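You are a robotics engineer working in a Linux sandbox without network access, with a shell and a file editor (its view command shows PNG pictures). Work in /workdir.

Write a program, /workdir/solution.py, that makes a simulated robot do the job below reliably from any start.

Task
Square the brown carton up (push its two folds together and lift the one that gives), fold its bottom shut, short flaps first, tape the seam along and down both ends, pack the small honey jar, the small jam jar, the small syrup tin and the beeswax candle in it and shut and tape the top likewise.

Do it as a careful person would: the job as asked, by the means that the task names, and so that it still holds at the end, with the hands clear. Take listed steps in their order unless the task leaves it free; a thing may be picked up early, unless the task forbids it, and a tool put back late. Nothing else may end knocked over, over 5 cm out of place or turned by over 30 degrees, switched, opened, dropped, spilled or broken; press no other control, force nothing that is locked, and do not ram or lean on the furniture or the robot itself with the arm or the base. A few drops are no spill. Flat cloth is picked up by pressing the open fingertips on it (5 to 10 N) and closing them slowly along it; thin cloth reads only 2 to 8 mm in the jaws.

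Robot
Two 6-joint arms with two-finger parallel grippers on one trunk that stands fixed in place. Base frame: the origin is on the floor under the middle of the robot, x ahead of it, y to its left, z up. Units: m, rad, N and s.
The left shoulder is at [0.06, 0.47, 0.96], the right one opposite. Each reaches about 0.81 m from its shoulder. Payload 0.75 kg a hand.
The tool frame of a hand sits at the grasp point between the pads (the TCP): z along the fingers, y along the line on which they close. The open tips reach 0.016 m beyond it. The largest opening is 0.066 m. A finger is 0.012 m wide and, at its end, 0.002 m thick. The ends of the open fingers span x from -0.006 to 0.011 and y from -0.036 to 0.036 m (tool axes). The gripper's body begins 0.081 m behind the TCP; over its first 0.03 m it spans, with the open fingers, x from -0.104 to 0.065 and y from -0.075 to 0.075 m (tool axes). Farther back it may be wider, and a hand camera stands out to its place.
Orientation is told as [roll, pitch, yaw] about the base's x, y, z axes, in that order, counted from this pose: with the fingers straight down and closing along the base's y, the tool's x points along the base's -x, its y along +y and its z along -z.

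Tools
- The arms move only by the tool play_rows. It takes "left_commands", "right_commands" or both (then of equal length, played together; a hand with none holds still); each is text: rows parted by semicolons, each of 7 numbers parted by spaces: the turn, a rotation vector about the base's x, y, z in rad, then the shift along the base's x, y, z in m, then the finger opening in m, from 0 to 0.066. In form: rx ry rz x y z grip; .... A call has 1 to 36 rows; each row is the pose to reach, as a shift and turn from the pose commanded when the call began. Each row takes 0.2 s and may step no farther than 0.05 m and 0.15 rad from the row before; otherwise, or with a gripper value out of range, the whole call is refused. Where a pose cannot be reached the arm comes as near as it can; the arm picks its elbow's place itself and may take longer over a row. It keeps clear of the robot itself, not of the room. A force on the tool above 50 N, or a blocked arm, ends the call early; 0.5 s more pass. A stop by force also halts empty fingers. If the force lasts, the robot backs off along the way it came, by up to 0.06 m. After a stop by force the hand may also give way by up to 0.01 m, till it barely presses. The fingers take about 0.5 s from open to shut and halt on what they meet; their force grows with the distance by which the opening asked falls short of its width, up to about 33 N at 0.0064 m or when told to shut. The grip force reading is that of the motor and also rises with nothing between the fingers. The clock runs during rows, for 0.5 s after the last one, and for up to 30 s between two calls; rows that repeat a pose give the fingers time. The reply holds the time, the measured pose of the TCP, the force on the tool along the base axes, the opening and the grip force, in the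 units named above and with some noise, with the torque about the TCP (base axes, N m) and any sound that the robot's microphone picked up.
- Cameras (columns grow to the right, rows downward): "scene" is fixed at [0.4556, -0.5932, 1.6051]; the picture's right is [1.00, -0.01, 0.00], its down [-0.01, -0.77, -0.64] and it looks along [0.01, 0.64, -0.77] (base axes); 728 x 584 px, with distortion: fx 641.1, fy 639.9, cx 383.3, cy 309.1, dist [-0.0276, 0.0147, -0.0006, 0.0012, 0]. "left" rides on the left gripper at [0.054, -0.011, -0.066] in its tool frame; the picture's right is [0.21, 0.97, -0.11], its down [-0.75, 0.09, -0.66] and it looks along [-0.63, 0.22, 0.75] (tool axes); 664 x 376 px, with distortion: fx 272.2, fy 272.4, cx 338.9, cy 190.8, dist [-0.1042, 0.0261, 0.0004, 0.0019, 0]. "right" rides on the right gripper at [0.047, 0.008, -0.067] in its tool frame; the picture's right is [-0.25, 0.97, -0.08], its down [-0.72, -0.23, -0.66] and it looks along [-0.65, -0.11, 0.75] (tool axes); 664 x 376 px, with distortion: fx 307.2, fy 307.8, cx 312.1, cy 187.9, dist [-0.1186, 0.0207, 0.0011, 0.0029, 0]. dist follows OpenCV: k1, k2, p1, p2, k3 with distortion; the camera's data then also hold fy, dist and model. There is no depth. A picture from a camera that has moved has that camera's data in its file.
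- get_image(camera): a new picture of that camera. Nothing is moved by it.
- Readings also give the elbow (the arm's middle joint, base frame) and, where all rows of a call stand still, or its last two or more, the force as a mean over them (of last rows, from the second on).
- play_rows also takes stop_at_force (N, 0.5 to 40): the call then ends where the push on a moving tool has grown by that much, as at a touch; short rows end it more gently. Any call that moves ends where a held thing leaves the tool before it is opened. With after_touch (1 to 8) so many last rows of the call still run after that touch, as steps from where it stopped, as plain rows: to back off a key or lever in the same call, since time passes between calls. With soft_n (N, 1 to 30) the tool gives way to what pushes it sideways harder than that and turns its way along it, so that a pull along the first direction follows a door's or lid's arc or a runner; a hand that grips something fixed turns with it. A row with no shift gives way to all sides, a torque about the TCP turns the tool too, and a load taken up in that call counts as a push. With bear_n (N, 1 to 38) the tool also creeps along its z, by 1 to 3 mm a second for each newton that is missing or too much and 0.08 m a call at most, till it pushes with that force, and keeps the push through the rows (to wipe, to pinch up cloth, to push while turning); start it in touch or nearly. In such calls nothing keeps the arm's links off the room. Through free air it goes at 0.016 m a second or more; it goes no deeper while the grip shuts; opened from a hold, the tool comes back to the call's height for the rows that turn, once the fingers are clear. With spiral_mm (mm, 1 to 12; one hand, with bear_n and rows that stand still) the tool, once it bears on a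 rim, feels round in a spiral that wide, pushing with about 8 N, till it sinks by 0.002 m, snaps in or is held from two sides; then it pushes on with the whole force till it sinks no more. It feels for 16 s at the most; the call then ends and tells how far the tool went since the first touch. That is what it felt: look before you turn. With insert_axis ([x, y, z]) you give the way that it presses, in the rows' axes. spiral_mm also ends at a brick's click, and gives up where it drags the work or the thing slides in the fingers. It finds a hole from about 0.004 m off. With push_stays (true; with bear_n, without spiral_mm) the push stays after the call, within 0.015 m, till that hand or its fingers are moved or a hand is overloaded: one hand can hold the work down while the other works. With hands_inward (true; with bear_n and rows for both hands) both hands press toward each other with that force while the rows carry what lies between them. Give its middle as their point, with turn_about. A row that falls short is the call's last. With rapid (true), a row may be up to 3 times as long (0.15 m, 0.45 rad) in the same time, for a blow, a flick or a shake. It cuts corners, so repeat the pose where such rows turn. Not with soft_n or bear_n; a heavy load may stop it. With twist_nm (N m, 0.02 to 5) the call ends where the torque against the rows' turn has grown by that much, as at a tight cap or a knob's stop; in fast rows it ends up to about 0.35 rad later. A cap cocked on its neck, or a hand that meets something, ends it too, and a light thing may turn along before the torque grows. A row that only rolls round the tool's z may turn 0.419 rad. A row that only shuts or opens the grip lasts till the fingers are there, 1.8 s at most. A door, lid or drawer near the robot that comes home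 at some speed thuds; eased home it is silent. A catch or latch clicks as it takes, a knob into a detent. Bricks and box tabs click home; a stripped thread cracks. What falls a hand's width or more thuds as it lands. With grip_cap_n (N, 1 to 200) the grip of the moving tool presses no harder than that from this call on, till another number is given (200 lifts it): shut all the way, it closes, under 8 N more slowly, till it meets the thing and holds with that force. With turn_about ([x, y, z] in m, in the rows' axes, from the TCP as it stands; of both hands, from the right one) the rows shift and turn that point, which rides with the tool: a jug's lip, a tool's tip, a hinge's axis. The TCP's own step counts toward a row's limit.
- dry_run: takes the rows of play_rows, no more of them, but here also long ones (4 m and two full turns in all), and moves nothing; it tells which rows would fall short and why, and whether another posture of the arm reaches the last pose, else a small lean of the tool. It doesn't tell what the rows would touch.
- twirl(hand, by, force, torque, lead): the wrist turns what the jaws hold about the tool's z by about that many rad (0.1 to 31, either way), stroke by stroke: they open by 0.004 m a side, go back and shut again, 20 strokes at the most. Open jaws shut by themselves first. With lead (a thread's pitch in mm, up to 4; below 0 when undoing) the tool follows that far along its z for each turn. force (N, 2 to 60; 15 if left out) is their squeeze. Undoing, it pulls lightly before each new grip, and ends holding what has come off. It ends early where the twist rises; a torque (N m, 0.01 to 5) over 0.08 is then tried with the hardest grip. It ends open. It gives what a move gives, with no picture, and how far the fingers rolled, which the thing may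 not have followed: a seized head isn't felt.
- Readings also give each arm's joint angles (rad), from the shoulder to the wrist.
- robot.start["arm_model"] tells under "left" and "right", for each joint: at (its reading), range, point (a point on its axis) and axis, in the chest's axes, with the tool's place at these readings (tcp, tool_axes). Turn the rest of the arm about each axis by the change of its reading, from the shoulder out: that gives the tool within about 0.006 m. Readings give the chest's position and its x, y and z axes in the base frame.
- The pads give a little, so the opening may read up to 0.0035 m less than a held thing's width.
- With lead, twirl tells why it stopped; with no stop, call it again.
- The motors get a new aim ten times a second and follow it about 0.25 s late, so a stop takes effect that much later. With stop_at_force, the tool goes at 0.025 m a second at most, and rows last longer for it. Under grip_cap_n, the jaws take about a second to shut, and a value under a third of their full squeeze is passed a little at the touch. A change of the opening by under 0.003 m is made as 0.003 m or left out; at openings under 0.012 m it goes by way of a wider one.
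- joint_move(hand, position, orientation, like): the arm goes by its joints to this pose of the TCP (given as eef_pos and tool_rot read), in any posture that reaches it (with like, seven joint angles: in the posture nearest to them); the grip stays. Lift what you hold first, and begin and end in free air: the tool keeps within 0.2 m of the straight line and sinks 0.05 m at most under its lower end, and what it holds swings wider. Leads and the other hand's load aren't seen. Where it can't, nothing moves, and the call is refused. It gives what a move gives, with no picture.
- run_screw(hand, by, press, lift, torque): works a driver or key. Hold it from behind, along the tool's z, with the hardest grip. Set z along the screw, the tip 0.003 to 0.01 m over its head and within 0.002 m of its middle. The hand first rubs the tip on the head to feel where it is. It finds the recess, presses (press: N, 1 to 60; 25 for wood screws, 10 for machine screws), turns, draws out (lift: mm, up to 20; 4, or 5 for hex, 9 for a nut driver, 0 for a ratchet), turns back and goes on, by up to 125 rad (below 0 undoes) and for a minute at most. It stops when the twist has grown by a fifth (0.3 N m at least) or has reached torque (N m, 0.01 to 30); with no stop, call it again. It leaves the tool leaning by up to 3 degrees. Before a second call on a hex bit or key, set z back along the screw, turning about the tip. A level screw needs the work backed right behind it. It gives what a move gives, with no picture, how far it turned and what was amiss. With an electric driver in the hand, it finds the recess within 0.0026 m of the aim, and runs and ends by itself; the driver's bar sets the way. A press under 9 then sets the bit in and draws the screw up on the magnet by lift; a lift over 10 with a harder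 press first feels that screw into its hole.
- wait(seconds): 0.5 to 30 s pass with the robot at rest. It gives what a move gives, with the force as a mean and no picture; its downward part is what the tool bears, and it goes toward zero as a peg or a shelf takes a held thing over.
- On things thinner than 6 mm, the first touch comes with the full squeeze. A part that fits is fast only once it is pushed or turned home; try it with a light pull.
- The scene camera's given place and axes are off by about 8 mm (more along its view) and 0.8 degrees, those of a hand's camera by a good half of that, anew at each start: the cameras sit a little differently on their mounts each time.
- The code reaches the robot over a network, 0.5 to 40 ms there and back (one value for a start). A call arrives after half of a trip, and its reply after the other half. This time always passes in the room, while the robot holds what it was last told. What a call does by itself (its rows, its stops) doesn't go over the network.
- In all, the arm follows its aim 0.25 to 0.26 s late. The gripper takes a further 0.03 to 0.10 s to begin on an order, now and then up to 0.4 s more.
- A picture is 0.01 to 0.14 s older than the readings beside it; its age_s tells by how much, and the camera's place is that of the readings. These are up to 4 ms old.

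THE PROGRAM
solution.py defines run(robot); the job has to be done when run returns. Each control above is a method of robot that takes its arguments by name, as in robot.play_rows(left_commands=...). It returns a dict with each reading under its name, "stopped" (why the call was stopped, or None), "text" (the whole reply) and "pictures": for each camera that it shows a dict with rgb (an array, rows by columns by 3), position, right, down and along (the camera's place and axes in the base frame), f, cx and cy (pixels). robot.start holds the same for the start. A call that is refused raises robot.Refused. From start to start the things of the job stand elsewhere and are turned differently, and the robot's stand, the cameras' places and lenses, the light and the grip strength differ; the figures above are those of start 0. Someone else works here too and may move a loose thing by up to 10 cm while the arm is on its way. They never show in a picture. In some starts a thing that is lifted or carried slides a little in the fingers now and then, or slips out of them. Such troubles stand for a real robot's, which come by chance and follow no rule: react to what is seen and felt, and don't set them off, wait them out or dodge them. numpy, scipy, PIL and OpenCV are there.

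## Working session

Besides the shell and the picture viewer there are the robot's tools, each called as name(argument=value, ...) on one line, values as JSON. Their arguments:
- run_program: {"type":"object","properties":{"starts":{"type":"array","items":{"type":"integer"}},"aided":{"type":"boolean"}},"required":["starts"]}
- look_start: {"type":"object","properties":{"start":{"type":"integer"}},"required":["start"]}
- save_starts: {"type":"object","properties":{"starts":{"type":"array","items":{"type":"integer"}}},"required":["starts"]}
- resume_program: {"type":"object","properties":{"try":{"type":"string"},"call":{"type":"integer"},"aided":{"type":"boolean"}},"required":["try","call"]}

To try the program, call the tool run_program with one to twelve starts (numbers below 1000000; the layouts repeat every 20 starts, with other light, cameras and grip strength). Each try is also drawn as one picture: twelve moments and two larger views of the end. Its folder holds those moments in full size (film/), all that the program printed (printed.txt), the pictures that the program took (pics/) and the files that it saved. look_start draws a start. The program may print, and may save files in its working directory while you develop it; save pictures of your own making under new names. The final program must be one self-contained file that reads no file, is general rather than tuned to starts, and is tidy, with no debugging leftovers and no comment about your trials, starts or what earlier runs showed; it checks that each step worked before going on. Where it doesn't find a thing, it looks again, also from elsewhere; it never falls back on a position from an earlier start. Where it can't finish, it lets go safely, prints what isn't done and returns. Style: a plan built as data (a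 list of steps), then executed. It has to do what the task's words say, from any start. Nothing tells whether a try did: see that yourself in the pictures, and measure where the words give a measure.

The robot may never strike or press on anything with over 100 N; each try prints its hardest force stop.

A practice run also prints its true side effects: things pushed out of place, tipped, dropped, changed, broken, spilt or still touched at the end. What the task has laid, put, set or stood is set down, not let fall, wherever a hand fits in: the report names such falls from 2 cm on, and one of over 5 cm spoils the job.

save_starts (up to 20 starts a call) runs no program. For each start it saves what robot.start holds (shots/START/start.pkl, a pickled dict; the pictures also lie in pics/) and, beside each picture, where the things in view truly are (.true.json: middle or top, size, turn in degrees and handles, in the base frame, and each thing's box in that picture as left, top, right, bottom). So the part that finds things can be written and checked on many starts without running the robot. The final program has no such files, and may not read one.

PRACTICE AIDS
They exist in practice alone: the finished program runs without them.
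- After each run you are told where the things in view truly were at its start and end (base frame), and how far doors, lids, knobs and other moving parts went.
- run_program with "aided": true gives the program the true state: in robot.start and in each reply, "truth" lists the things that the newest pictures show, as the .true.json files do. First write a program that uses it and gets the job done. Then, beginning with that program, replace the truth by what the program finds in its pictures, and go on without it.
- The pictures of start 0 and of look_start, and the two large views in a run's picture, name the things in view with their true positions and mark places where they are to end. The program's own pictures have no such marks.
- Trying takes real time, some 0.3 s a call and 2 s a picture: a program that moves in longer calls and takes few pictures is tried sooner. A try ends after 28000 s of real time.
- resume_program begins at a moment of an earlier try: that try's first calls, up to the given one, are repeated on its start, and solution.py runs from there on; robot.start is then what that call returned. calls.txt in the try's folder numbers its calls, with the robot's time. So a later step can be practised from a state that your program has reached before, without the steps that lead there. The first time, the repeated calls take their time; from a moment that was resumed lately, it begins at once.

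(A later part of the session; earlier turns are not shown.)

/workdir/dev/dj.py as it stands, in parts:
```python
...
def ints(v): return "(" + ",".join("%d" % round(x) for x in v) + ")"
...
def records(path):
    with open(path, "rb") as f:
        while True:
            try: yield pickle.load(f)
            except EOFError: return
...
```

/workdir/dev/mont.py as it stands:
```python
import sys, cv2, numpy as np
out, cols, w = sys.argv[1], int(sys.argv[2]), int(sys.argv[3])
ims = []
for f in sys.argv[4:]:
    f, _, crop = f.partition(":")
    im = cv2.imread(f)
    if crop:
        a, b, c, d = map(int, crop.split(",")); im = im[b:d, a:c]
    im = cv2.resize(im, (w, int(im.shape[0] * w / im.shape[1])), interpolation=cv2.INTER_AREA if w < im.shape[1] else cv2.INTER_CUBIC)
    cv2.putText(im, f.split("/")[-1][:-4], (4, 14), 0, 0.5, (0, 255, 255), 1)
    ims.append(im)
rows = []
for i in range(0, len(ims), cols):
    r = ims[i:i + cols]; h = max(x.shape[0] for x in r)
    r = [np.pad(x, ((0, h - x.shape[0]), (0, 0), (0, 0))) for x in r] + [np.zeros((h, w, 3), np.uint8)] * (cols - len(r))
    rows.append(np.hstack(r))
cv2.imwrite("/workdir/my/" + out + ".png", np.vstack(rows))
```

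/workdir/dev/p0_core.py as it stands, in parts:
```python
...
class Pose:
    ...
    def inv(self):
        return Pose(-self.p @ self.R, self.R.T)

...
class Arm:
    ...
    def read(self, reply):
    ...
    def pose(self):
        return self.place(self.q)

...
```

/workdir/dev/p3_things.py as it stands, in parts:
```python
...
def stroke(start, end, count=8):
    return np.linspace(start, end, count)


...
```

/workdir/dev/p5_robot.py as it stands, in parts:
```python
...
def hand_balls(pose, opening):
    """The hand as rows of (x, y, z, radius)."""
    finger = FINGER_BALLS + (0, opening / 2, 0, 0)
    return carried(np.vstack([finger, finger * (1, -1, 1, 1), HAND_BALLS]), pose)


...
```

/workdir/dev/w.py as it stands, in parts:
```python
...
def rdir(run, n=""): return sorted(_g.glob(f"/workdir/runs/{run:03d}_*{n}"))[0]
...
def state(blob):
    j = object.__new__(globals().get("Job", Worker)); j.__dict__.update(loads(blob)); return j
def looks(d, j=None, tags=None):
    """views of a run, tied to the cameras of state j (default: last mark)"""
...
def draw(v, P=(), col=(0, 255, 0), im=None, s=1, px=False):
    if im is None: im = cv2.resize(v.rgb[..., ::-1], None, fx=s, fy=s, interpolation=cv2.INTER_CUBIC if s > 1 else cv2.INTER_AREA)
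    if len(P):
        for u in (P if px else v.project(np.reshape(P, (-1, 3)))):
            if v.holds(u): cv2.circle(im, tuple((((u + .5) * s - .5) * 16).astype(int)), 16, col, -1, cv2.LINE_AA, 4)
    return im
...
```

```bash
cd /workdir/dev; cat p5_robot.py p6_work.py
```

```text
# ---------------------------------------------------------------- keeping clear

FINGER_BALLS = vec((0, 0, -0.005, 0.005), (0, 0.003, -0.025, 0.011), (0, 0.006, -0.05, 0.016), (0, 0.008, -0.075, 0.022))
HAND_BALLS = vec((0, -0.058, -0.103, 0.018), (0, -0.025, -0.103, 0.022), (0, 0.025, -0.103, 0.022), (0, 0.058, -0.103, 0.018),
                 (-0.088, 0, -0.131, 0.03), (-0.05, 0, -0.145, 0.022), (0.048, 0, -0.085, 0.018),
                 (0, 0, -0.135, 0.036), (0, 0, -0.18, 0.036), (0, 0, -0.216, 0.036))
STAND = Solid(Pose((0, 0, 0.4)), (0.18, 0.62, 0.435))


def carried(balls, pose):
    return np.column_stack([pose @ balls[:, :3], balls[:, 3]])


def hand_balls(pose, opening):
    """The hand as rows of (x, y, z, radius)."""
    finger = FINGER_BALLS + (0, opening / 2, 0, 0)
    return carried(np.vstack([finger, finger * (1, -1, 1, 1), HAND_BALLS]), pose)


def arm_balls(arm, q, opening):
    """The hand, what it holds, and the links."""
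    pose = arm.place(q)
    wrist = pose @ vec(0, 0, -0.216)
    elbow = arm.shoulder + rotv(Z * q[0]) @ vec(math.sin(q[1] + CRANK), 0, math.cos(q[1] + CRANK)) * UPPER_ARM
    links = np.column_stack([stroke(wrist, elbow, 7)[1:], np.full(6, 0.034)])
    return np.vstack([hand_balls(pose, opening), carried(arm.bulk, pose), links])


def gaps(balls, solids):
    """How near the balls come to each solid."""
    return np.array([np.min(solid.distance(balls[:, :3]) - balls[:, 3]) for solid in solids])


def gap(balls, solids):
    return gaps(balls, solids).min(initial=1.0)


class Balls:
    """Balls as an obstacle."""

    def __init__(self, balls):
        self.balls = balls

    def distance(self, points):
        return np.min(np.linalg.norm(points[:, None] - self.balls[:, :3], axis=-1) - self.balls[:, 3], axis=1)


def ease(arm, pose, near=RELAXED):
    """How far the joints stay from their ends, and the wrist from straight, at this pose; below 0 it is out of reach."""
    q = arm.joints(pose, near)
    return min(np.min(q - JOINT_LOW), np.min(JOINT_HIGH - q), q[4] * np.sign(near[4]) - LEAST_BEND - 0.04)


def route(arm, end, opening, solids, margin=0.02):
    """Postures that lead the arm from its aim to the end posture by straight ways of the joints, clear of the solids."""
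    start = arm.q_sent
    needed = np.minimum.reduce([gaps(arm_balls(arm, q, opening), solids) - 0.004 for q in (start, end)] + [np.full(len(solids), margin)])
    stops = []
    for q in (start, end):
        pose = arm.place(q)
        inward = unit((arm.shoulder - pose.p) * (1, 1, 0))
        for shift in (pose.R[:, 2] * -0.05, Z * 0.04, Z * 0.1 + inward * 0.02, Z * 0.18 + inward * 0.06, Z * 0.1 + inward * 0.12,
                      Z * 0.26 + inward * 0.12):
            stops.append(arm.joints(pose + shift, q))
        stops += [np.r_[q[0], lift, elbow, q[3:]] for lift, elbow in ((-0.6, 2.1), (-0.4, 1.6), (-0.9, 2.0))]
    nodes = [start, end] + [q for q in stops if np.all((q > JOINT_LOW) & (q < JOINT_HIGH)) and q[4] * np.sign(start[4]) > 0.2]

    def is_clear(a, b):
        between = np.linspace(a, b, 3 + int(np.sum(np.abs(b - a) * JOINT_SWEEP) / 0.02))
        return np.all(gaps(np.vstack([arm_balls(arm, q, opening) for q in between]), solids) >= needed)

    def length(i, j):
        return norm((nodes[i] - nodes[j]) * JOINT_SWEEP) + 0.02

    queue, reached = [(0.0, 0.0, [0])], set()
    while queue:
        _, so_far, path = heapq.heappop(queue)
        if path[-1] in reached or (len(path) > 1 and not is_clear(nodes[path[-2]], nodes[path[-1]])):
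            continue
        if path[-1] == 1:
            return [nodes[i] for i in path[1:]]
        reached.add(path[-1])
        for i in set(range(len(nodes))) - reached:
            heapq.heappush(queue, (so_far + length(path[-1], i) + length(i, 1), so_far + length(path[-1], i), path + [i]))
    return None


# ---------------------------------------------------------------- the worker

# Places from which the left hand looks (x, y, z, azimuth, tilt, roll); the right hand's are their mirror images.
HIGH_LOOKS = ((0.26, 0.33, 1.03, 0, 0, 0), (0.40, 0.30, 1.03, 0, 0, 0), (0.53, 0.32, 1.04, 0, 5, 0), (0.54, 0.50, 1.04, 0, 10, 0),
              (0.42, 0.56, 1.03, 0, 0, 0), (0.30, 0.44, 1.03, 20, 10, 0), (0.25, 0.57, 1.05, 20, 0, 0))
LOW_LOOKS = ((0.27, 0.07, 0.95, 10, 45, 135), (0.40, 0.18, 0.94, -50, 30, 90), (0.53, 0.15, 0.94, -90, 30, 90),
             (0.47, 0.19, 0.93, -130, 60, -90), (0.33, 0.17, 0.93, -90, 60, -90), (0.41, 0.07, 0.93, -90, 45, -135),
             (0.39, -0.02, 0.94, -30, 15, -90))
REST = (0.28, 0.44, 1.03, 0, 0, 0)


def mirrored(arm, x, y, z, azimuth, tilt, roll):
    return Pose((x, y * arm.side, z), aim(azimuth * arm.side, tilt, roll * arm.side))


def backed(pose, distance):
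    return pose + pose.R[:, 2] * -distance


def variants(*options):
    """All combinations of the options, those that stray least from each one's first value coming first."""
    picks = sorted(itertools.product(*(range(len(values)) for values in options)), key=norm)
    return [tuple(values[i] for values, i in zip(options, pick)) for pick in picks]


def opening_for(width):
    return min(width + 0.022, OPEN)


class Worker(Body):
    """The robot together with what it knows of the table."""

    def __init__(self, robot):
        super().__init__(robot)
        self.cameras = {arm: Camera(arm.name, arm) for arm in self.arms}
        self.cameras["scene"] = Camera("scene")
        self.items, self.gun, self.leaflet = make_things()
        self.flat = Thing("flat carton", [], [Part((0.274, 0.41), 0, 0.013, 0, -0.085)])
        self.carton = None
        self.table = Solid(Pose((0.6, 0, TABLE_GUESS - 0.4)), (0.4, 0.8, 0.4))
        self.level, self.spots = TABLE_GUESS, None
        self.held = {}

    def other(self, arm):
        return self.right if arm is self.left else self.left

    def look(self, *eyes):
        cameras = [self.cameras[eye] for eye in eyes if eye in self.cameras]
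        return [View(camera, self.robot.get_image(camera=camera.name)["pictures"][camera.name]) for camera in cameras]

    def obstacles(self, *but):
        things = (*self.items, self.gun, self.leaflet, self.flat, self.carton)
        return ([STAND] + [self.table] * (self.table not in but)
                + [solid for thing in things if thing and thing.place is not None and thing not in but for solid in thing.solids()])

    def go(self, paths, **options):
        """Moves along paths that nothing should stop."""
        if not self.move(paths, **options):
            raise Trouble(f"the move was stopped ({self.reply['stopped']})")

    def way_to(self, arm, pose, opening):
        other = self.other(arm)
        solids = self.obstacles() + [Balls(arm_balls(other, other.q, other.width))]
        return route(arm, arm.joints(pose, arm.q_sent), arm.width if arm in self.held else opening, solids)

    def travel(self, arm, pose, opening=None):
        """Brings one hand to the pose through free air."""
        opening = arm.grip if opening is None else opening
        way = self.way_to(arm, pose, opening)
        if way is None:
            raise Trouble(f"the {arm.name} hand finds no free way")
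        path = [opening] * 2 * (opening < arm.grip) + [(arm.place(q), opening) for q in way]
        pace = 0.55 if arm in self.held else 1
        self.go({arm: path + path[-1:]}, by_joints=True, step=0.045 * pace, turn=0.14 * pace)
        if arm.adrift:
            self.swing(arm, pose, arm.q_sent)

    def look_at(self, arm, target, distance, pitch=40, turn=0):
        """Brings the hand's camera to see the target between the open fingertips, and takes a picture."""
        solids = self.obstacles()
        for steeper, more in itertools.product((0, 10, 20, 30), (0, 15, -15, 30, -30)):
            turned = aim(heading(target - arm.shoulder) + (turn + more) * arm.side, 62 - pitch - steeper)
            pose = Pose(target, turned) @ Pose(vec(0.47, 0, -0.88) * (distance - 0.095))
            if ease(arm, pose) > 0.05 and gap(arm_balls(arm, arm.joints(pose), OPEN), solids) > 0.02 and self.way_to(arm, pose, OPEN):
                self.travel(arm, pose, OPEN)
                break
        return self.look(arm)

    def survey(self):
        """Looks the table over, calibrates arms and cameras on the flat carton and finds everything."""
        for arm in self.arms:
            self.swing(arm, mirrored(arm, *HIGH_LOOKS[0]))
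        views = []
        for number, place in enumerate(HIGH_LOOKS):
            self.go({arm: [(mirrored(arm, *place), OPEN)] * 2 for arm in self.arms}, by_joints=True, step=0.045, turn=0.14)
            views += self.look(*self.arms, *["scene"] * (number % 3 == 0))
        votes = Votes(views, self.level)
        locate(self.leaflet, votes, votes.grid[..., 0] > 0.5)
        for arm in self.arms:
            for place in (*LOW_LOOKS, REST):
                pose = mirrored(arm, *place)
                if gap(hand_balls(pose, OPEN), self.obstacles()) > 0.04:
                    self.travel(arm, pose)
                    views += self.look(arm)
        for camera in self.cameras.values():
            learn_cast(camera, [view for view in views if view.camera is camera])
        score, place = rough_flat(views)
        if score < 0.15:
            raise Trouble("the flat carton is not to be seen")
        edges, misses = calibrate(views, place)
        if len(misses) < 600 or np.median(np.abs(misses)) > 0.4:
            raise Trouble("the pictures disagree about the flat carton")
        if max(len(points) for view, (points, _, _) in zip(views, edges) if not view.camera.arm) < 55:
            del self.cameras["scene"]
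            views = [view for view in views if view.camera.arm]
        self.flat.place, self.level = place, place[2]
        votes = Votes(views, self.level)
        self.table, self.spots = find_table(votes, self.flat.frame)
        self.leaflet.place = None
        self.find([self.leaflet], votes)
        self.find([self.gun], votes)
        self.find(self.items, votes)
        self.views = views

    def find(self, things, votes):
        """Places the things so that together they fit the pictures best; tells whether all are to be seen."""
        free = (votes.clear_of(self.obstacles(self.table, self.flat, *things), 0.015)
                & (self.table.distance(votes.grid - Z * 0.1) < 0))

        def share_out(order):
            allowed, total, shares = free, 0, {}
            for thing in order:
                shares[thing] = allowed
                score, place = votes.search(thing, allowed)
                allowed = allowed & (np.linalg.norm(votes.grid - place[:3], axis=-1) > 0.038)
                total += score
            return total, shares

        _, shares = max(map(share_out, itertools.permutations(things)), key=lambda result: result[0])
        return all([locate(thing, votes, allowed) for thing, allowed in shares.items()])

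    def find_again(self, thing, views, radius):
        """Looks for the thing round where it was last known."""
        return self.find([thing], Votes(views, self.level, thing.place[:2] - radius, thing.place[:2] + radius))

    # ------------------------------------------------------------ planning moves

    def sweep(self, arm, path, near=RELAXED):
        """How much slack the joints keep along the path, and the balls that the arm sweeps."""
        pose, q, opening, slack, balls = None, None, arm.grip, 1.0, []
        for point in path:
            end, opening = point if isinstance(point, tuple) else (point, opening) if isinstance(point, Pose) else (pose, point)
            count = 1 + int(pose is not None and max(norm(end.p - pose.p) / 0.025, norm(logr(end.R @ pose.R.T)) / 0.2))
            for share in np.arange(1, count + 1) / count:
                between = pose.blend(end, share) if pose else end
                last, q = q, arm.joints(between, near)
                slack = min(slack, ease(arm, between, near), 1 - np.abs(q - last).max() if pose else 1)
                balls.append(arm_balls(arm, q, opening))
            if slack < 0:
                break
            pose = end
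        return slack, np.vstack(balls)

    def easiest(self, arm, make, choices, solids=(), near=RELAXED):
        """Of the choices, the one for which the arm follows make(*choice) best; of equally good ones, the first."""
        def cost(choice):
            slack, balls = self.sweep(arm, make(*choice), near)
            nearest = gap(balls[balls[:, 3] > 0.017], solids)
            if slack < 0.02 or nearest < -0.004:
                return math.inf
            return self.toll(balls) + 8 * max(0, 0.2 - slack) + 100 * max(0, 0.01 - nearest)

        total, choice = min((cost(choice) + number / len(choices) / 2, choice) for number, choice in enumerate(choices))
        if total == math.inf:
            raise Trouble(f"the {arm.name} hand finds no way to do it")
        note("easiest", make.__name__, choice, "%.1f" % total)
        return choice

    def in_the_way(self, balls, margin=0.008):
        return [thing for thing in (*self.loose, self.gun) if thing.place is not None and gap(balls, thing.solids()) < margin]

    @property
    def loose(self):
        return self.items

    def toll(self, balls):
        """What it costs to have these balls swept: things to move first, and nearness to what stays."""
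        nearest = gap(balls, [STAND] + self.leaflet.solids())
        if nearest < 0.003:
            return math.inf
        return max(0, 0.02 - nearest) * 100 + sum(3 if thing is self.gun else 0.1 for thing in self.in_the_way(balls))

    # ------------------------------------------------------------ picking and placing

    def stance_cost(self, arm, pose, opening, solids):
        """How awkward it is to bring the hand to this pose along its fingers."""
        slack = min(ease(arm, pose), ease(arm, backed(pose, 0.08)))
        if slack < 0.05:
            return math.inf
        balls = np.vstack([arm_balls(arm, arm.joints(backed(pose, back)), opening) for back in (0, 0.02, 0.05)])
        nearest = gap(balls, solids)
        return math.inf if nearest < -0.002 else max(0, 0.012 - nearest) * 80 + max(0, 0.4 - slack)

    def grasps(self, thing):
        """The ways to take the thing where it stands, the best first: (cost, arm, grip, width)."""
        solids = self.obstacles(thing, self.table)
        ways = [(cost + self.stance_cost(arm, thing.frame @ grip, opening_for(width), solids), arm, grip, width)
                for arm in self.arms for grip, width, cost in thing.grips()]
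        return sorted((way for way in ways if way[0] < math.inf), key=lambda way: way[0])

    def pick(self, thing, choose):
        """Takes the thing in the way that choose() gives as (arm, grip, width, ...), having looked at it once more."""
        for _ in range(6):
            choice = choose()
            arm, grip, width = choice[:3]
            opening, expected = opening_for(width), thing.frame @ grip
            self.travel(arm, backed(expected, 0.08), opening)
            if not self.find_again(thing, self.look(arm, "scene"), 0.03):
                self.seek(thing, arm)
                continue
            grip = min((grip for grip, _, _ in thing.grips()), key=lambda grip: norm((thing.frame @ grip).R - expected.R))
            pose = thing.frame @ grip
            if self.stance_cost(arm, pose, opening, self.obstacles(thing, self.table)) == math.inf:
                continue
            self.go({arm: [backed(pose, 0.05)] * 2})
            self.settle({arm: backed(pose, 0.05)}, 0.003, 1)
            self.go({arm: [backed(arm.goal, -0.05)] * 2 + [0.0] * 4}, step=0.015)
            if abs(arm.width - width + 0.001) < 0.007:
                break
            self.go({arm: [opening] * 3 + [backed(pose, 0.08)]}, step=0.015)
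        else:
            raise Trouble(f"the fingers do not get hold of the {thing.name}")
        hand = thing.frame.inv() @ arm.pose
        askew = 0 if thing.is_round else (heading(hand.R[:, 1]) + 45) % 90 - 45
        closing = hand.R[:, 1]
        held = Pose(hand.p + closing * (closing @ (grip.p - hand.p)), spin(Z, -askew) @ hand.R).inv()
        self.held[arm], thing.place = (thing, held, width), None
        arm.bulk, arm.load = carried(thing.balls, held), (thing.weight, TIP @ held @ thing.balls[:, :3].mean(axis=0))
        self.go({arm: [arm.goal + Z * 0.02]}, step=0.01)
        return choice

    def put(self, arm, frame):
        """Lowers the held thing from above the frame till it stands, and lets go of it."""
        thing, held, width = self.held[arm]
        above = frame @ held.inv() + Z * 0.018
        self.go({arm: [above] * 2}, step=0.012)
        self.settle({arm: above}, 0.003, 1)
        if not self.feel(arm, -Z, 0.04):
            raise Trouble(f"the {thing.name} finds nothing to stand on")
        standing = arm.pose @ held; note("put", thing.name, ints((standing.p - frame.p) * 1000))
        thing.place = np.r_[standing.p[:2], frame.p[2], rad(heading(standing.R[:, 0]))]
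        self.empty(arm)
        self.go({arm: [(arm.pose, min(width + 0.01, OPEN))] * 3 + [arm.pose + Z * 0.05]}, step=0.012)

    def empty(self, arm):
        del self.held[arm]
        arm.bulk, arm.load = arm.bulk[:0], (0.0, np.zeros(3))

    def seek(self, thing, arm):
        """Looks for a thing that has left its place, from more and more places."""
        views = self.look("scene")
        for count, place in enumerate(sorted(HIGH_LOOKS, key=lambda place: norm(mirrored(arm, *place).p - thing.place[:3]))):
            self.travel(arm, mirrored(arm, *place), OPEN)
            views += self.look(arm)
            if count and self.find_again(thing, views, 0.1 + 0.04 * count):
                return
        raise Trouble(f"the {thing.name} is not to be seen")

    def parking(self, thing, wanted):
        """A grasp, and a frame on the table that leaves the wanted balls free."""
        solids = self.obstacles(thing, self.table)
        grasps = self.grasps(thing)[:8]
        turns = (0, 15, -15, 30, -30, 45, -45) if thing is self.gun else (0, 30, -30, 60, -60, 90, -90)
        options = []
        for turn in turns:
            R = spin(Z, turn) @ thing.frame.R
            points = self.spots[:, None] + thing.balls[:, :3] @ R.T
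            room, spare = (np.min([solid.distance(points.reshape(-1, 3)).reshape(points.shape[:2]) - thing.balls[:, 3] for solid in group], axis=(0, 2))
                           for group in (solids, [Balls(wanted[wanted[:, 2] - wanted[:, 3] < self.level + 0.1])]))
            way = np.linalg.norm(self.spots - thing.place[:3], axis=1)
            costs = way + abs(turn) / 1000 + 5 * (0.04 - room).clip(0) + 3 * (0.04 - spare).clip(0)
            options += [(costs[i], Pose(self.spots[i], R)) for i in np.flatnonzero((room > 0.015) & (spare > 0.022))]
        for _, frame in sorted(options, key=lambda option: option[0]):
            for _, arm, grip, width in grasps:
                pose = frame @ grip
                if norm((pose.p - arm.shoulder)[:2]) < 0.62 and self.stance_cost(arm, pose, opening_for(width), solids) < 0.3:
                    return arm, grip, width, frame
        raise Trouble(f"there is no room to set the {thing.name} aside")

    def set_aside(self, thing, wanted):
        arm, _, _, frame = self.pick(thing, lambda: self.parking(thing, wanted))
        self.travel(arm, frame @ self.held[arm][1].inv() + Z * 0.025)
        self.put(arm, frame)
```

```bash
cd /workdir/dev; cat dj.py; cat mkd mkx nt
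```

```text
# ======== dev harness
import pickle, io, glob, os, time, traceback
np.set_printoptions(suppress=True, linewidth=200, precision=3)
def tdict(r): return {t["name"].replace("brown carton ", ""): t for t in (r.get("truth") or [])}
def flat_frame(T):
    a = np.array(T["back wall"]["pivot"]); b = np.array(T["left wall"]["centre"])
    ey = unit((b - a) * [1, 1, 0]); ex = np.cross(ey, Z); o = a + ey * 0.29; o[2] = a[2] - 0.0095
    return Pose(o, np.column_stack([ex, ey, Z]))
def ints(v): return "(" + ",".join("%d" % round(x) for x in v) + ")"
class Pk(pickle.Pickler):
    def persistent_id(s, o):
        if isinstance(o, type) and globals().get(o.__name__) is o and o.__module__ == Pose.__module__: return o.__name__
        if isinstance(o, Spy): return "robot"
class Unpk(pickle.Unpickler):
    def persistent_load(s, n): return None if n == "robot" else globals()[n]
def dumps(o):
    f = io.BytesIO(); Pk(f).dump(o); return f.getvalue()
def loads(b): return Unpk(io.BytesIO(b)).load()
def records(path):
    with open(path, "rb") as f:
        while True:
            try: yield pickle.load(f)
            except EOFError: return
class Spy:
    """wraps the robot: keeps the truth, logs the pictures"""
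    def __init__(s, robot): s.r = robot; s.start = robot.start; s.Refused = robot.Refused; s.T = tdict(robot.start); s.first = dict(s.T); s.n = 0; s.fresh = {}
    def __getattr__(s, name):
        def call(**k):
            r = getattr(s.r, name)(**k); s.n += 1; s.fresh = tdict(r); s.T.update(s.fresh); s.first = {**s.T, **s.first}; s.last = r
            if name != "get_image":
                odd = [l for l in r["text"].split("\n") if not l.startswith(("clock", "left_", "right_", "chest", "left joints", "right joints", "stops so"))]
                if odd: note("TEXT", s.n, " | ".join(odd)[:200])
            return r
        return call
def note(*a):
    with open("notes.txt", "a") as f: print(*a, file=f)
def true_carton(T, M, like):
    """carton model from the truth, with the conventions of the model like"""
    k = {n: M @ np.array(T[n + " wall"]["centre"]) for n in ("left", "right", "back")}; c = (k["left"] + k["right"]) / 2; F = like.frame
    ey = unit(k["left"] - k["right"]); sy = np.sign(ey @ F.R[:, 1]); u = unit(k["back"] - c); su = np.sign(u @ F.R[:, 0])
    C = Carton(np.r_[c[:2], like.place[2], rad(heading(ey * sy) - 90)]); C.on_flaps, C.lying = like.on_flaps, like.lying; C.shear[0] = math.asin(u @ ey * su * sy)
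    end = "bottom" if like.on_flaps else "top"; names = [("back", "front")[int(su < 0)], ("left", "right")[int(sy < 0)], ("back", "front")[int(su > 0)], ("left", "right")[int(sy > 0)]]
    C.flaps = np.radians([T.get(f"{n} {end} flap", dict(now=0))["now"] for n in names]); C.dz = c[2] - C.frame.p[2]
    return C
def cdiff(C, D): return "%s yaw%.0f sh%.0f/%.0f fl%s/%s" % (ints((C.place - D.place)[:3] @ table_frame(D.place).R * 1000), deg(wrap(C.place[3] - D.place[3])), deg(C.shear[0]), deg(D.shear[0]), ints(np.degrees(C.flaps)), ints(np.degrees(D.flaps)))
def harness(Base):
    class DevJob(Base):
        def __init__(s, robot):
            super().__init__(Spy(robot)); s.M = Pose(); s.tag = "start"; s.done = []
            if robot.start["clock"] > 0.5:
                key = np.r_[robot.start["left_eef_pos"], robot.start["right_eef_pos"]]; best = (9, None)
                for f in sorted(glob.glob("/workdir/runs/*/marks.pkl"))[::-1][:80]:
                    for st in records(f):
                        d = norm(st["key"] - key) + 0.00002 * abs(st["clock"] - robot.start["clock"])
                        if d < best[0]: best = (d, st, f)
                spy = s.robot; s.__dict__.update(loads(best[1]["state"])); s.robot = spy; spy.T = {**best[1]["T"], **spy.T}; s.take(dict(robot.start, stopped=None))
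                print("resumed", best[2].split("/")[-2], best[1]["tag"], "%.4f" % best[0])
        def state(s): return dumps({k: v for k, v in s.__dict__.items() if k not in ("robot", "reply", "views")})
        def mark(s, tag):
            note("MARK", tag, "call", s.robot.n, "t=%.1f" % s.reply["clock"]); s.tag = tag
            pickle.dump(dict(tag=tag, n=s.robot.n, clock=s.reply["clock"], key=np.r_[s.reply["left_eef_pos"], s.reply["right_eef_pos"]], state=s.state(), T=s.robot.T, reply={k: v for k, v in s.reply.items() if k != "pictures"}), open("marks.pkl", "ab"))
        def look(s, *eyes):
            views = []
            for eye in eyes:
                for v in super().look(eye):
                    views.append(v); p = s.robot.last["pictures"][v.camera.name]
                    pickle.dump(dict(n=s.robot.n, tag=s.tag, cam=v.camera.name, pic={k: x for k, x in p.items() if k != "rgb"}, T=dict(s.robot.T), fresh=list(s.robot.fresh), state=s.state()), open("looks.pkl", "ab"))
            return views
        def true(s, name): return next((t for k, t in s.robot.T.items() if name in k), None)
        def err(s, th):
            t = s.true(th.name)
            if th.place is None: return th.name[:2] + " MISS%.2f" % getattr(th, "score", 0)
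            if not t: return th.name[:2] + "?"
            e = th.frame.inv() @ (s.M @ np.array(t["centre"])) * 1000; e[2] = (deg(th.place[3]) - t["yaw"] + 90) % 180 - 90
            return "%s%.2f/%d%s" % (th.name[:2], th.score, getattr(th, "support", 0), ints(e if len(th.yaws) > 1 else e[:2]))
        def survey(s):
            super().survey()
            if "back wall" in s.robot.T:
                s.M = s.flat.frame @ flat_frame(s.robot.T).inv(); pickle.dump(s.robot.first, open("truth.pkl", "wb"))
                note(ints((s.M @ s.flat.frame.p - s.flat.frame.p) * 1000), ints(s.table.half[:2] * 200), "scene" in s.cameras, *[s.err(t) for t in (s.gun, *s.items)])
        def track(s, views, **k):
            if not hasattr(Base, "track"): D = true_carton(s.robot.T, s.M, s.carton); note("guess", cdiff(s.carton, D), "dz%.0f" % (D.dz * 1000)); k.get("peek") or s.carton.__dict__.update(D.__dict__); return
            r = super().track(views, **k)
            if s.robot.T: note("track", cdiff(s.carton, true_carton(s.robot.T, s.M, s.carton)), r)
            return r
        def peek(s, tag):
            s.say(tag, F=s.carton.frame)
            if s.robot.T: note("   ", cdiff(s.carton, true_carton(s.robot.T, s.M, s.carton)).split(" fl")[0])
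        def gunsay(s, tag, top):
            R = s.right; held = s.held[R][1]; G = R.pose @ held; g = s.robot.fresh.get("red tape gun"); t = ""
            if g and "handles" in g:
                dc = G.inv() @ (s.M @ np.array(g["centre"])) - Z * 0.029; dh = G.inv() @ (s.M @ np.array(g["handles"][0])) - vec(-.094, -.0168, 0.029); w = np.cross(X, dc - dh) / 0.094
                D = true_carton(s.robot.T, s.M, s.carton).frame @ Pose(Z * (HALF_HEIGHT + CARD / 2))
                t = "true%s slip%s%s carton%s" % (ints(D.inv() @ (G @ Pose(dc + Z * 0.029, rotv(w)) @ (s.gun.roller - Z * 0.029)) * 1000), ints(dc * 1000), ints(np.degrees(w[1:])), ints(top.inv() @ D.p * 1000))
            note(tag, ints(top.inv() @ (G @ s.gun.roller) * 1000), "F" + ints(R.force @ top.R), t)
        def pick(s, th, choose):
            r = super().pick(th, choose); note("picked", th.name, r[0].name, "w%.3f" % r[0].width, "score %.2f" % th.score); return r
        def find_again(s, th, views, radius):
            ok = super().find_again(th, views, radius); note("again", len(views), ok, s.err(th)); return ok
        def angles(s):
            return " ".join("%s=%.0f" % ("".join(w[0] if w != "back" else "k" for w in n.split()[:2]), t["now"]) for n, t in sorted(s.robot.T.items()) if "now" in t and abs(t["now"]) > 1.6 and n not in ("back wall", "right wall"))
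        def say(s, tag="", arms=None, F=Pose()):
            note(tag, *["%s%s e%s F%s" % (a.name[0].upper(), ints(F.inv() @ a.pose.p * 1000), ints((a.pose.p - a.goal.p) @ F.R * 1000), ints(a.force @ F.R)) for a in (s.arms if arms is None else arms)], s.angles())
    return DevJob
def dev_run(robot, *steps):
    j = harness(Job)(robot)
    try:
        for name in steps:
            if name not in j.done: getattr(j, name.split(":")[0])(*name.split(":")[2:]); j.done.append(name); j.mark(name)
    except (Trouble, robot.Refused) as e: print("TROUBLE", name, str(e)[:200], [f.lineno for f in traceback.extract_tb(e.__traceback__)][1:]); note("TROUBLE", e)
    return j
#!/bin/bash
# mkd step step ... : dev solution that runs these Job methods
cd /workdir/dev; s=""; for a in "$@"; do s="$s, \"$a\""; done; (cat p[0-9]_*.py dj.py; echo "def run(robot): dev_run(robot$s)") > ../solution.py; python3 -m py_compile ../solution.py; date
#!/bin/bash
# mkx file.py : dev solution = parts + harness + experiment file
cd /workdir/dev; cat p[0-9]_*.py dj.py "$@" > ../solution.py; python3 -m py_compile ../solution.py; date
#!/bin/bash
# nt RUN FROM [starts]: notes after the mark FROM
r=$(printf %03d $1); f=$2; shift; shift
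for d in $(if [ $# -gt 0 ]; then for s in "$@"; do ls -d /workdir/runs/${r}_*t$s; done; else ls -d /workdir/runs/${r}_*; fi); do echo "== $(basename $d)"; if [ "$f" = "-" ]; then cut -c1-170 $d/notes.txt; else sed -n "/MARK $f/,\$p" $d/notes.txt | cut -c1-170; fi; done | grep -v easiest | sed -e ":a;N;\$!ba;s/\n    (/ | (/g"
```

```bash
cd /workdir/dev; ./nt 78 - | head -40; ls -t *.py | head -5; tail -30 ../solution.py; ls ../runs/078*/ ../runs/078*/pics | head -50
```

```text
== 078_start27
pinch 0.0024 L(87,78,82) e(0,-1,2) F(0,10,0) lb=77 lw=87 rb=40
s L(87,78,82) e(0,-1,2) F(0,9,1) R(9,-91,87) e(0,-2,-4) F(14,-4,3) lb=77 lw=87 rb=44 | (-1,0,0) yaw0 sh-2/-2
s L(87,78,82) e(0,-1,2) F(0,10,1) R(9,-82,77) e(0,-6,-2) F(14,-6,3) lb=77 lw=87 rb=58 | (0,-1,0) yaw0 sh-2/-3
s L(88,77,82) e(1,-1,2) F(1,11,1) R(9,-75,65) e(1,-6,2) F(9,-6,13) lb=77 lw=87 rb=72 | (-1,-1,0) yaw1 sh-2/-2
s L(89,77,82) e(2,-1,2) F(0,11,1) R(10,-75,64) e(2,-7,11) F(7,-6,15) kt=2 lb=77 lw=87 rb=74 | (-1,0,0) yaw0 sh-2/-2
s L(90,77,82) e(4,-1,2) F(2,10,0) R(12,-74,62) e(4,-7,17) F(4,-5,20) kt=2 lb=77 lw=87 rb=75 | (-2,0,0) yaw0 sh-2/-3
s L(88,77,82) e(2,-1,2) F(1,10,1) R(9,-72,41) e(1,-4,4) F(5,-2,6) lb=77 lw=88 rb=98 | (0,0,0) yaw1 sh-2/-2
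    back botto=-0.6 back wall=92.3 front bott=-1.5 left botto=77.0 left wall=87.7 right bott=98.1 right wall=87.7
+y L(88,77,82) e(1,-3,4) F(0,-1,6) R(8,-72,40) e(0,-3,2) F(2,-3,7) lb=77 lw=88 rb=100 | (0,0,0) yaw1 sh-2/-2
    back botto=-0.4 back wall=92.3 front bott=-1.5 left botto=77.0 right bott=99.6 right wall=87.7
-6 L(90,77,82) e(0,-1,2) F(0,-3,10) R(8,-72,39) e(0,-3,2) F(2,-1,7) kb=-5 lb=77 lw=88 rb=100 | (0,0,0) yaw1 sh-2/-2
    back botto=-4.8 back wall=92.3 front bott=-1.5 left botto=77.0 right bott=100.1 right wall=87.7
+6 L(84,78,82) e(1,0,2) F(3,11,0) R(8,-72,39) e(0,-3,2) F(2,-2,7) kb=5 lb=77 lw=88 rb=100 | (0,0,0) yaw1 sh-2/-1
    back botto=5.0 back wall=92.3 front bott=-1.5 left botto=77.0 right bott=100.5 right wall=87.7
x.py
p4_carton.py
p0_core.py
p7_job.py
p6_work.py
            r = super().pick(th, choose); note("picked", th.name, r[0].name, "w%.3f" % r[0].width, "score %.2f" % th.score); return r
        def find_again(s, th, views, radius):
            ok = super().find_again(th, views, radius); note("again", len(views), ok, s.err(th)); return ok
        def angles(s):
            return " ".join("%s=%.0f" % ("".join(w[0] if w != "back" else "k" for w in n.split()[:2]), t["now"]) for n, t in sorted(s.robot.T.items()) if "now" in t and abs(t["now"]) > 1.6 and n not in ("back wall", "right wall"))
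        def say(s, tag="", arms=None, F=Pose()):
            note(tag, *["%s%s e%s F%s" % (a.name[0].upper(), ints(F.inv() @ a.pose.p * 1000), ints((a.pose.p - a.goal.p) @ F.R * 1000), ints(a.force @ F.R)) for a in (s.arms if arms is None else arms)], s.angles())
    return DevJob
def dev_run(robot, *steps):
    j = harness(Job)(robot)
    try:
        for name in steps:
            if name not in j.done: getattr(j, name.split(":")[0])(*name.split(":")[2:]); j.done.append(name); j.mark(name)
    except (Trouble, robot.Refused) as e: print("TROUBLE", name, str(e)[:200], [f.lineno for f in traceback.extract_tb(e.__traceback__)][1:]); note("TROUBLE", e)
    return j
def run(robot):
    j = harness(Job)(robot); left, right = j.arms; carton = j.carton; frame = carton.frame
    G = lambda a: frame @ carton.end_grip(0, a, 1, 41)
    def short(side, reach, *angles):
        hand = spin(X, 16) @ spin(-Y, 15) @ aim(-25, 0)
        return [frame @ Pose(carton.on_flap(side, angle, reach, 0.003) + X * 0.008, hand) for angle in angles]
    def log(): note("   ", *["%s=%.1f" % (k[:10], t["now"]) for k, t in sorted(j.robot.fresh.items()) if "now" in t and "top" not in k])
    j.pinch(left, G(0), 0.04)
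    first, *holding = short(3, 0.055, 10, 40, 55, 70, 80, 88, 96)
    j.travel(right, first, 0.0)
    for p in j.bending(right, 3, holding): j.work({right: [p]}, "s")
    log(); j.look(left, right, "scene")
    j.work({left: [left.pressing(G(0), frame.R[:, 1] * 3)]}, "+y"); log()
    j.work({left: [G(-6)]}, "-6"); log()
    j.work({left: [G(6)]}, "+6"); log()
../runs/078_start27/:
calls.txt
film
film.png
looks.pkl
notes.txt
pics
printed.txt
solution.py

../runs/078_start27/pics:
174_scene.json
174_scene.png
185_left.json
185_left.png
186_right.json
186_right.png
187_scene.json
187_scene.png
```

```bash
cd /workdir/dev; cat ../runs/078_start27/pics/186_right.json | head -c 700; echo; python3 mont.py a 2 700 ../runs/078_start27/pics/185_left.png ../runs/078_start27/pics/186_right.png ../runs/078_start27/pics/187_scene.png:200,100,560,400; cat w.py | head -60
```

```text
{"position": [0.4254, -0.1263, 0.9948], "right": [0.0193, 0.9395, 0.3421], "down": [0.7699, -0.2322, 0.5944], "along": [0.6379, 0.2518, -0.7278], "f": 294.2, "cx": 316.6, "cy": 195.0, "fy": 293.7, "dist": [-0.0483, 0.0039, -0.0008, -0.0001, 0], "model": "radial", "age_s": 0.041}
"""offline: loads all parts + harness; looks(run_dir) rebuilds the views"""
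import glob as _g, os as _o, sys
for _f in sorted(_g.glob("/workdir/dev/p[0-9]_*.py")) + ["/workdir/dev/dj.py"]: exec(compile(open(_f).read(), _f, "exec"))
sys.path.insert(0, "/workdir/dev"); from plot import grid
def rdir(run, n=""): return sorted(_g.glob(f"/workdir/runs/{run:03d}_*{n}"))[0]
class State: pass
def state(blob):
    j = object.__new__(globals().get("Job", Worker)); j.__dict__.update(loads(blob)); return j
def looks(d, j=None, tags=None):
    """views of a run, tied to the cameras of state j (default: last mark)"""
    j = j or state(list(records(d + "/marks.pkl"))[-1]["state"]); cams = {c.name: c for c in j.cameras.values()}; out = []
    files = [f for f in sorted(_g.glob(d + "/pics/*.png"), key=lambda f: int(_o.path.basename(f).split("_")[0]))]; R = list(records(d + "/looks.pkl")); files = files[-len(R):]
    for r, f in zip(R, files):
        if r["cam"] not in cams or (tags and r["tag"] not in tags): continue
        assert r["cam"] in f
        then = state(r["state"]); c = cams[r["cam"]]
        if c.arm: a = getattr(then, c.name); keep = c.arm.reading, c.arm.q; c.arm.reading, c.arm.q = a.reading, a.q
        v = View(c, dict(r["pic"], rgb=cv2.imread(f)[..., ::-1].copy())); v.then, v.T, v.tag, v.n, v.fresh = then, r["T"], r["tag"], r["n"], r["fresh"]; out.append(v)
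        if c.arm: c.arm.reading, c.arm.q = keep
    return j, out
def draw(v, P=(), col=(0, 255, 0), im=None, s=1, px=False):
    if im is None: im = cv2.resize(v.rgb[..., ::-1], None, fx=s, fy=s, interpolation=cv2.INTER_CUBIC if s > 1 else cv2.INTER_AREA)
    if len(P):
        for u in (P if px else v.project(np.reshape(P, (-1, 3)))):
            if v.holds(u): cv2.circle(im, tuple((((u + .5) * s - .5) * 16).astype(int)), 16, col, -1, cv2.LINE_AA, 4)
    return im
def patch(v, im, c, r=0.05, size=100):
    k = r * v.focus[0] / (v.pose.inv() @ c)[2]; u = v.project(c); h = size / 2
    return cv2.warpAffine(im, np.array([[k / h, 0, u[0] - k], [0, k / h, u[1] - k]]), (size, size), flags=cv2.WARP_INVERSE_MAP | cv2.INTER_LINEAR)
```

View /workdir/my/a.png

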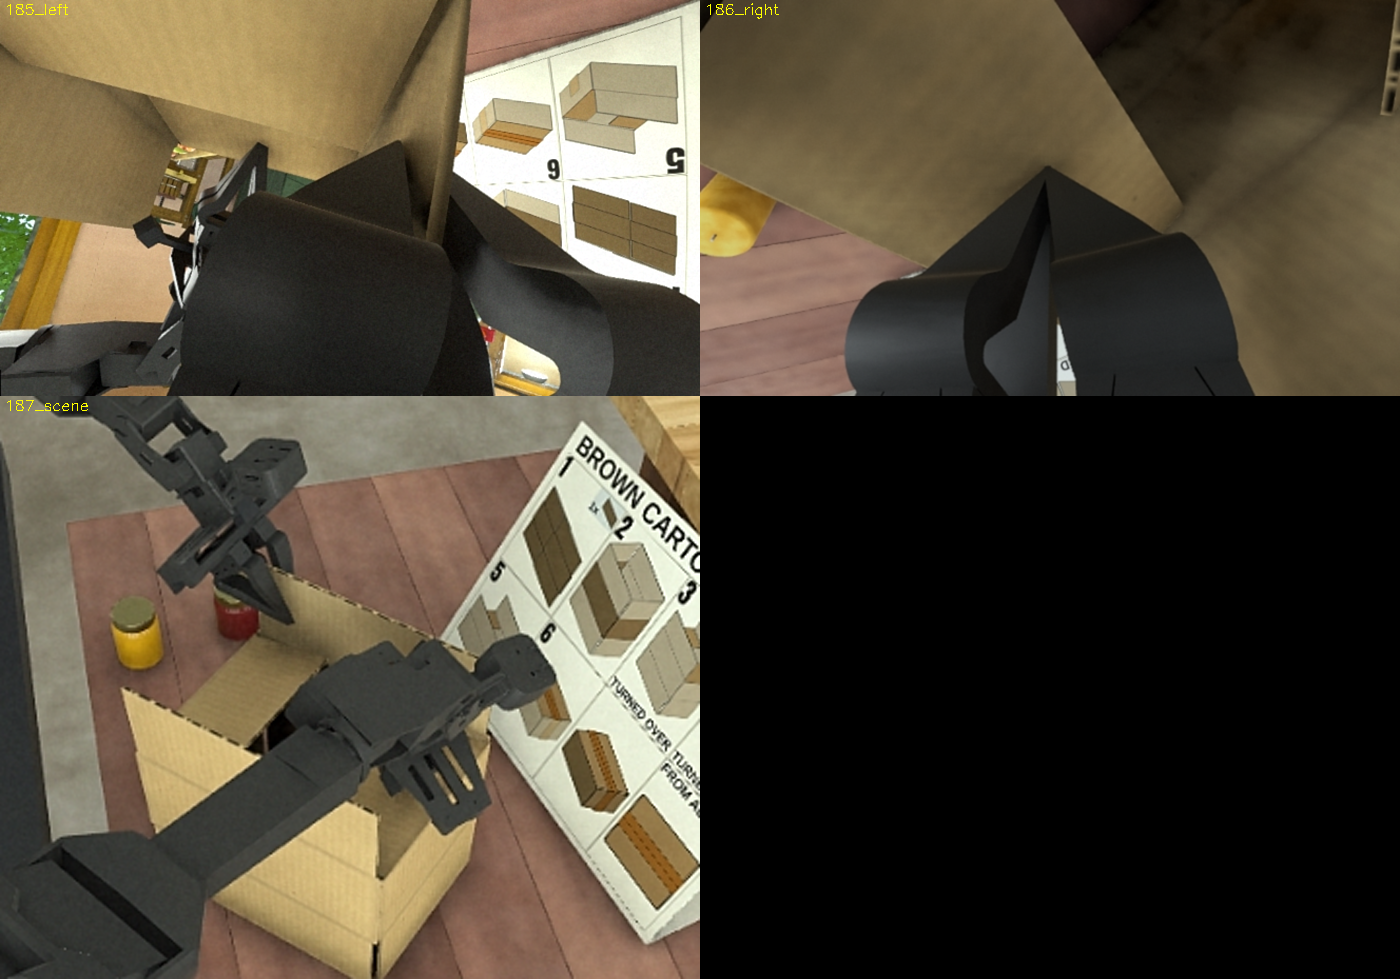

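```bash
cd /workdir/dev; cat > t.py <<'E'
exec(open("w.py").read())
R = list(records(rdir(78) + "/looks.pkl")); j = state(R[-1]["state"]); j, V = looks(rdir(78), j)
F = j.carton.frame
print(j.carton.place, [ints(F.inv() @ v.pose.p * 1000) for v in V])
print("cam in tool", (j.right.pose.inv() @ V[1].pose.p))
print(np.c_[F.inv() @ hand_balls(j.right.pose, 0)[8:, :3], hand_balls(j.right.pose, 0)[8:, 3]].round(3))
v = V[0]
im = draw(v, np.vstack([hand_balls(j.right.pose, 0)[:, :3], V[1].pose.p]), s=4)
im = draw(v, F @ stroke((-0.085, -0.118, 0.137), (-0.085, 0, 0.137), 10), (0, 0, 255), im, 4)
cv2.imwrite("/workdir/my/b.png", im[400:1400, 200:1300])
E
python3 t.py
```

```text
[ 0.418 -0.059  0.74   0.769] ['(69,163,117)', '(-59,-58,126)', '(-495,-332,788)']
cam in tool [ 0.056  0.014 -0.093]
[[-0.042 -0.148  0.117  0.018]
 [-0.028 -0.12   0.129  0.022]
 [-0.008 -0.078  0.146  0.022]
 [ 0.006 -0.05   0.157  0.018]
 [ 0.052 -0.147  0.173  0.03 ]
 [ 0.015 -0.133  0.182  0.022]
 [-0.055 -0.072  0.115  0.018]
 [-0.026 -0.107  0.167  0.036]
 [-0.038 -0.118  0.209  0.036]
 [-0.047 -0.128  0.243  0.036]]
```

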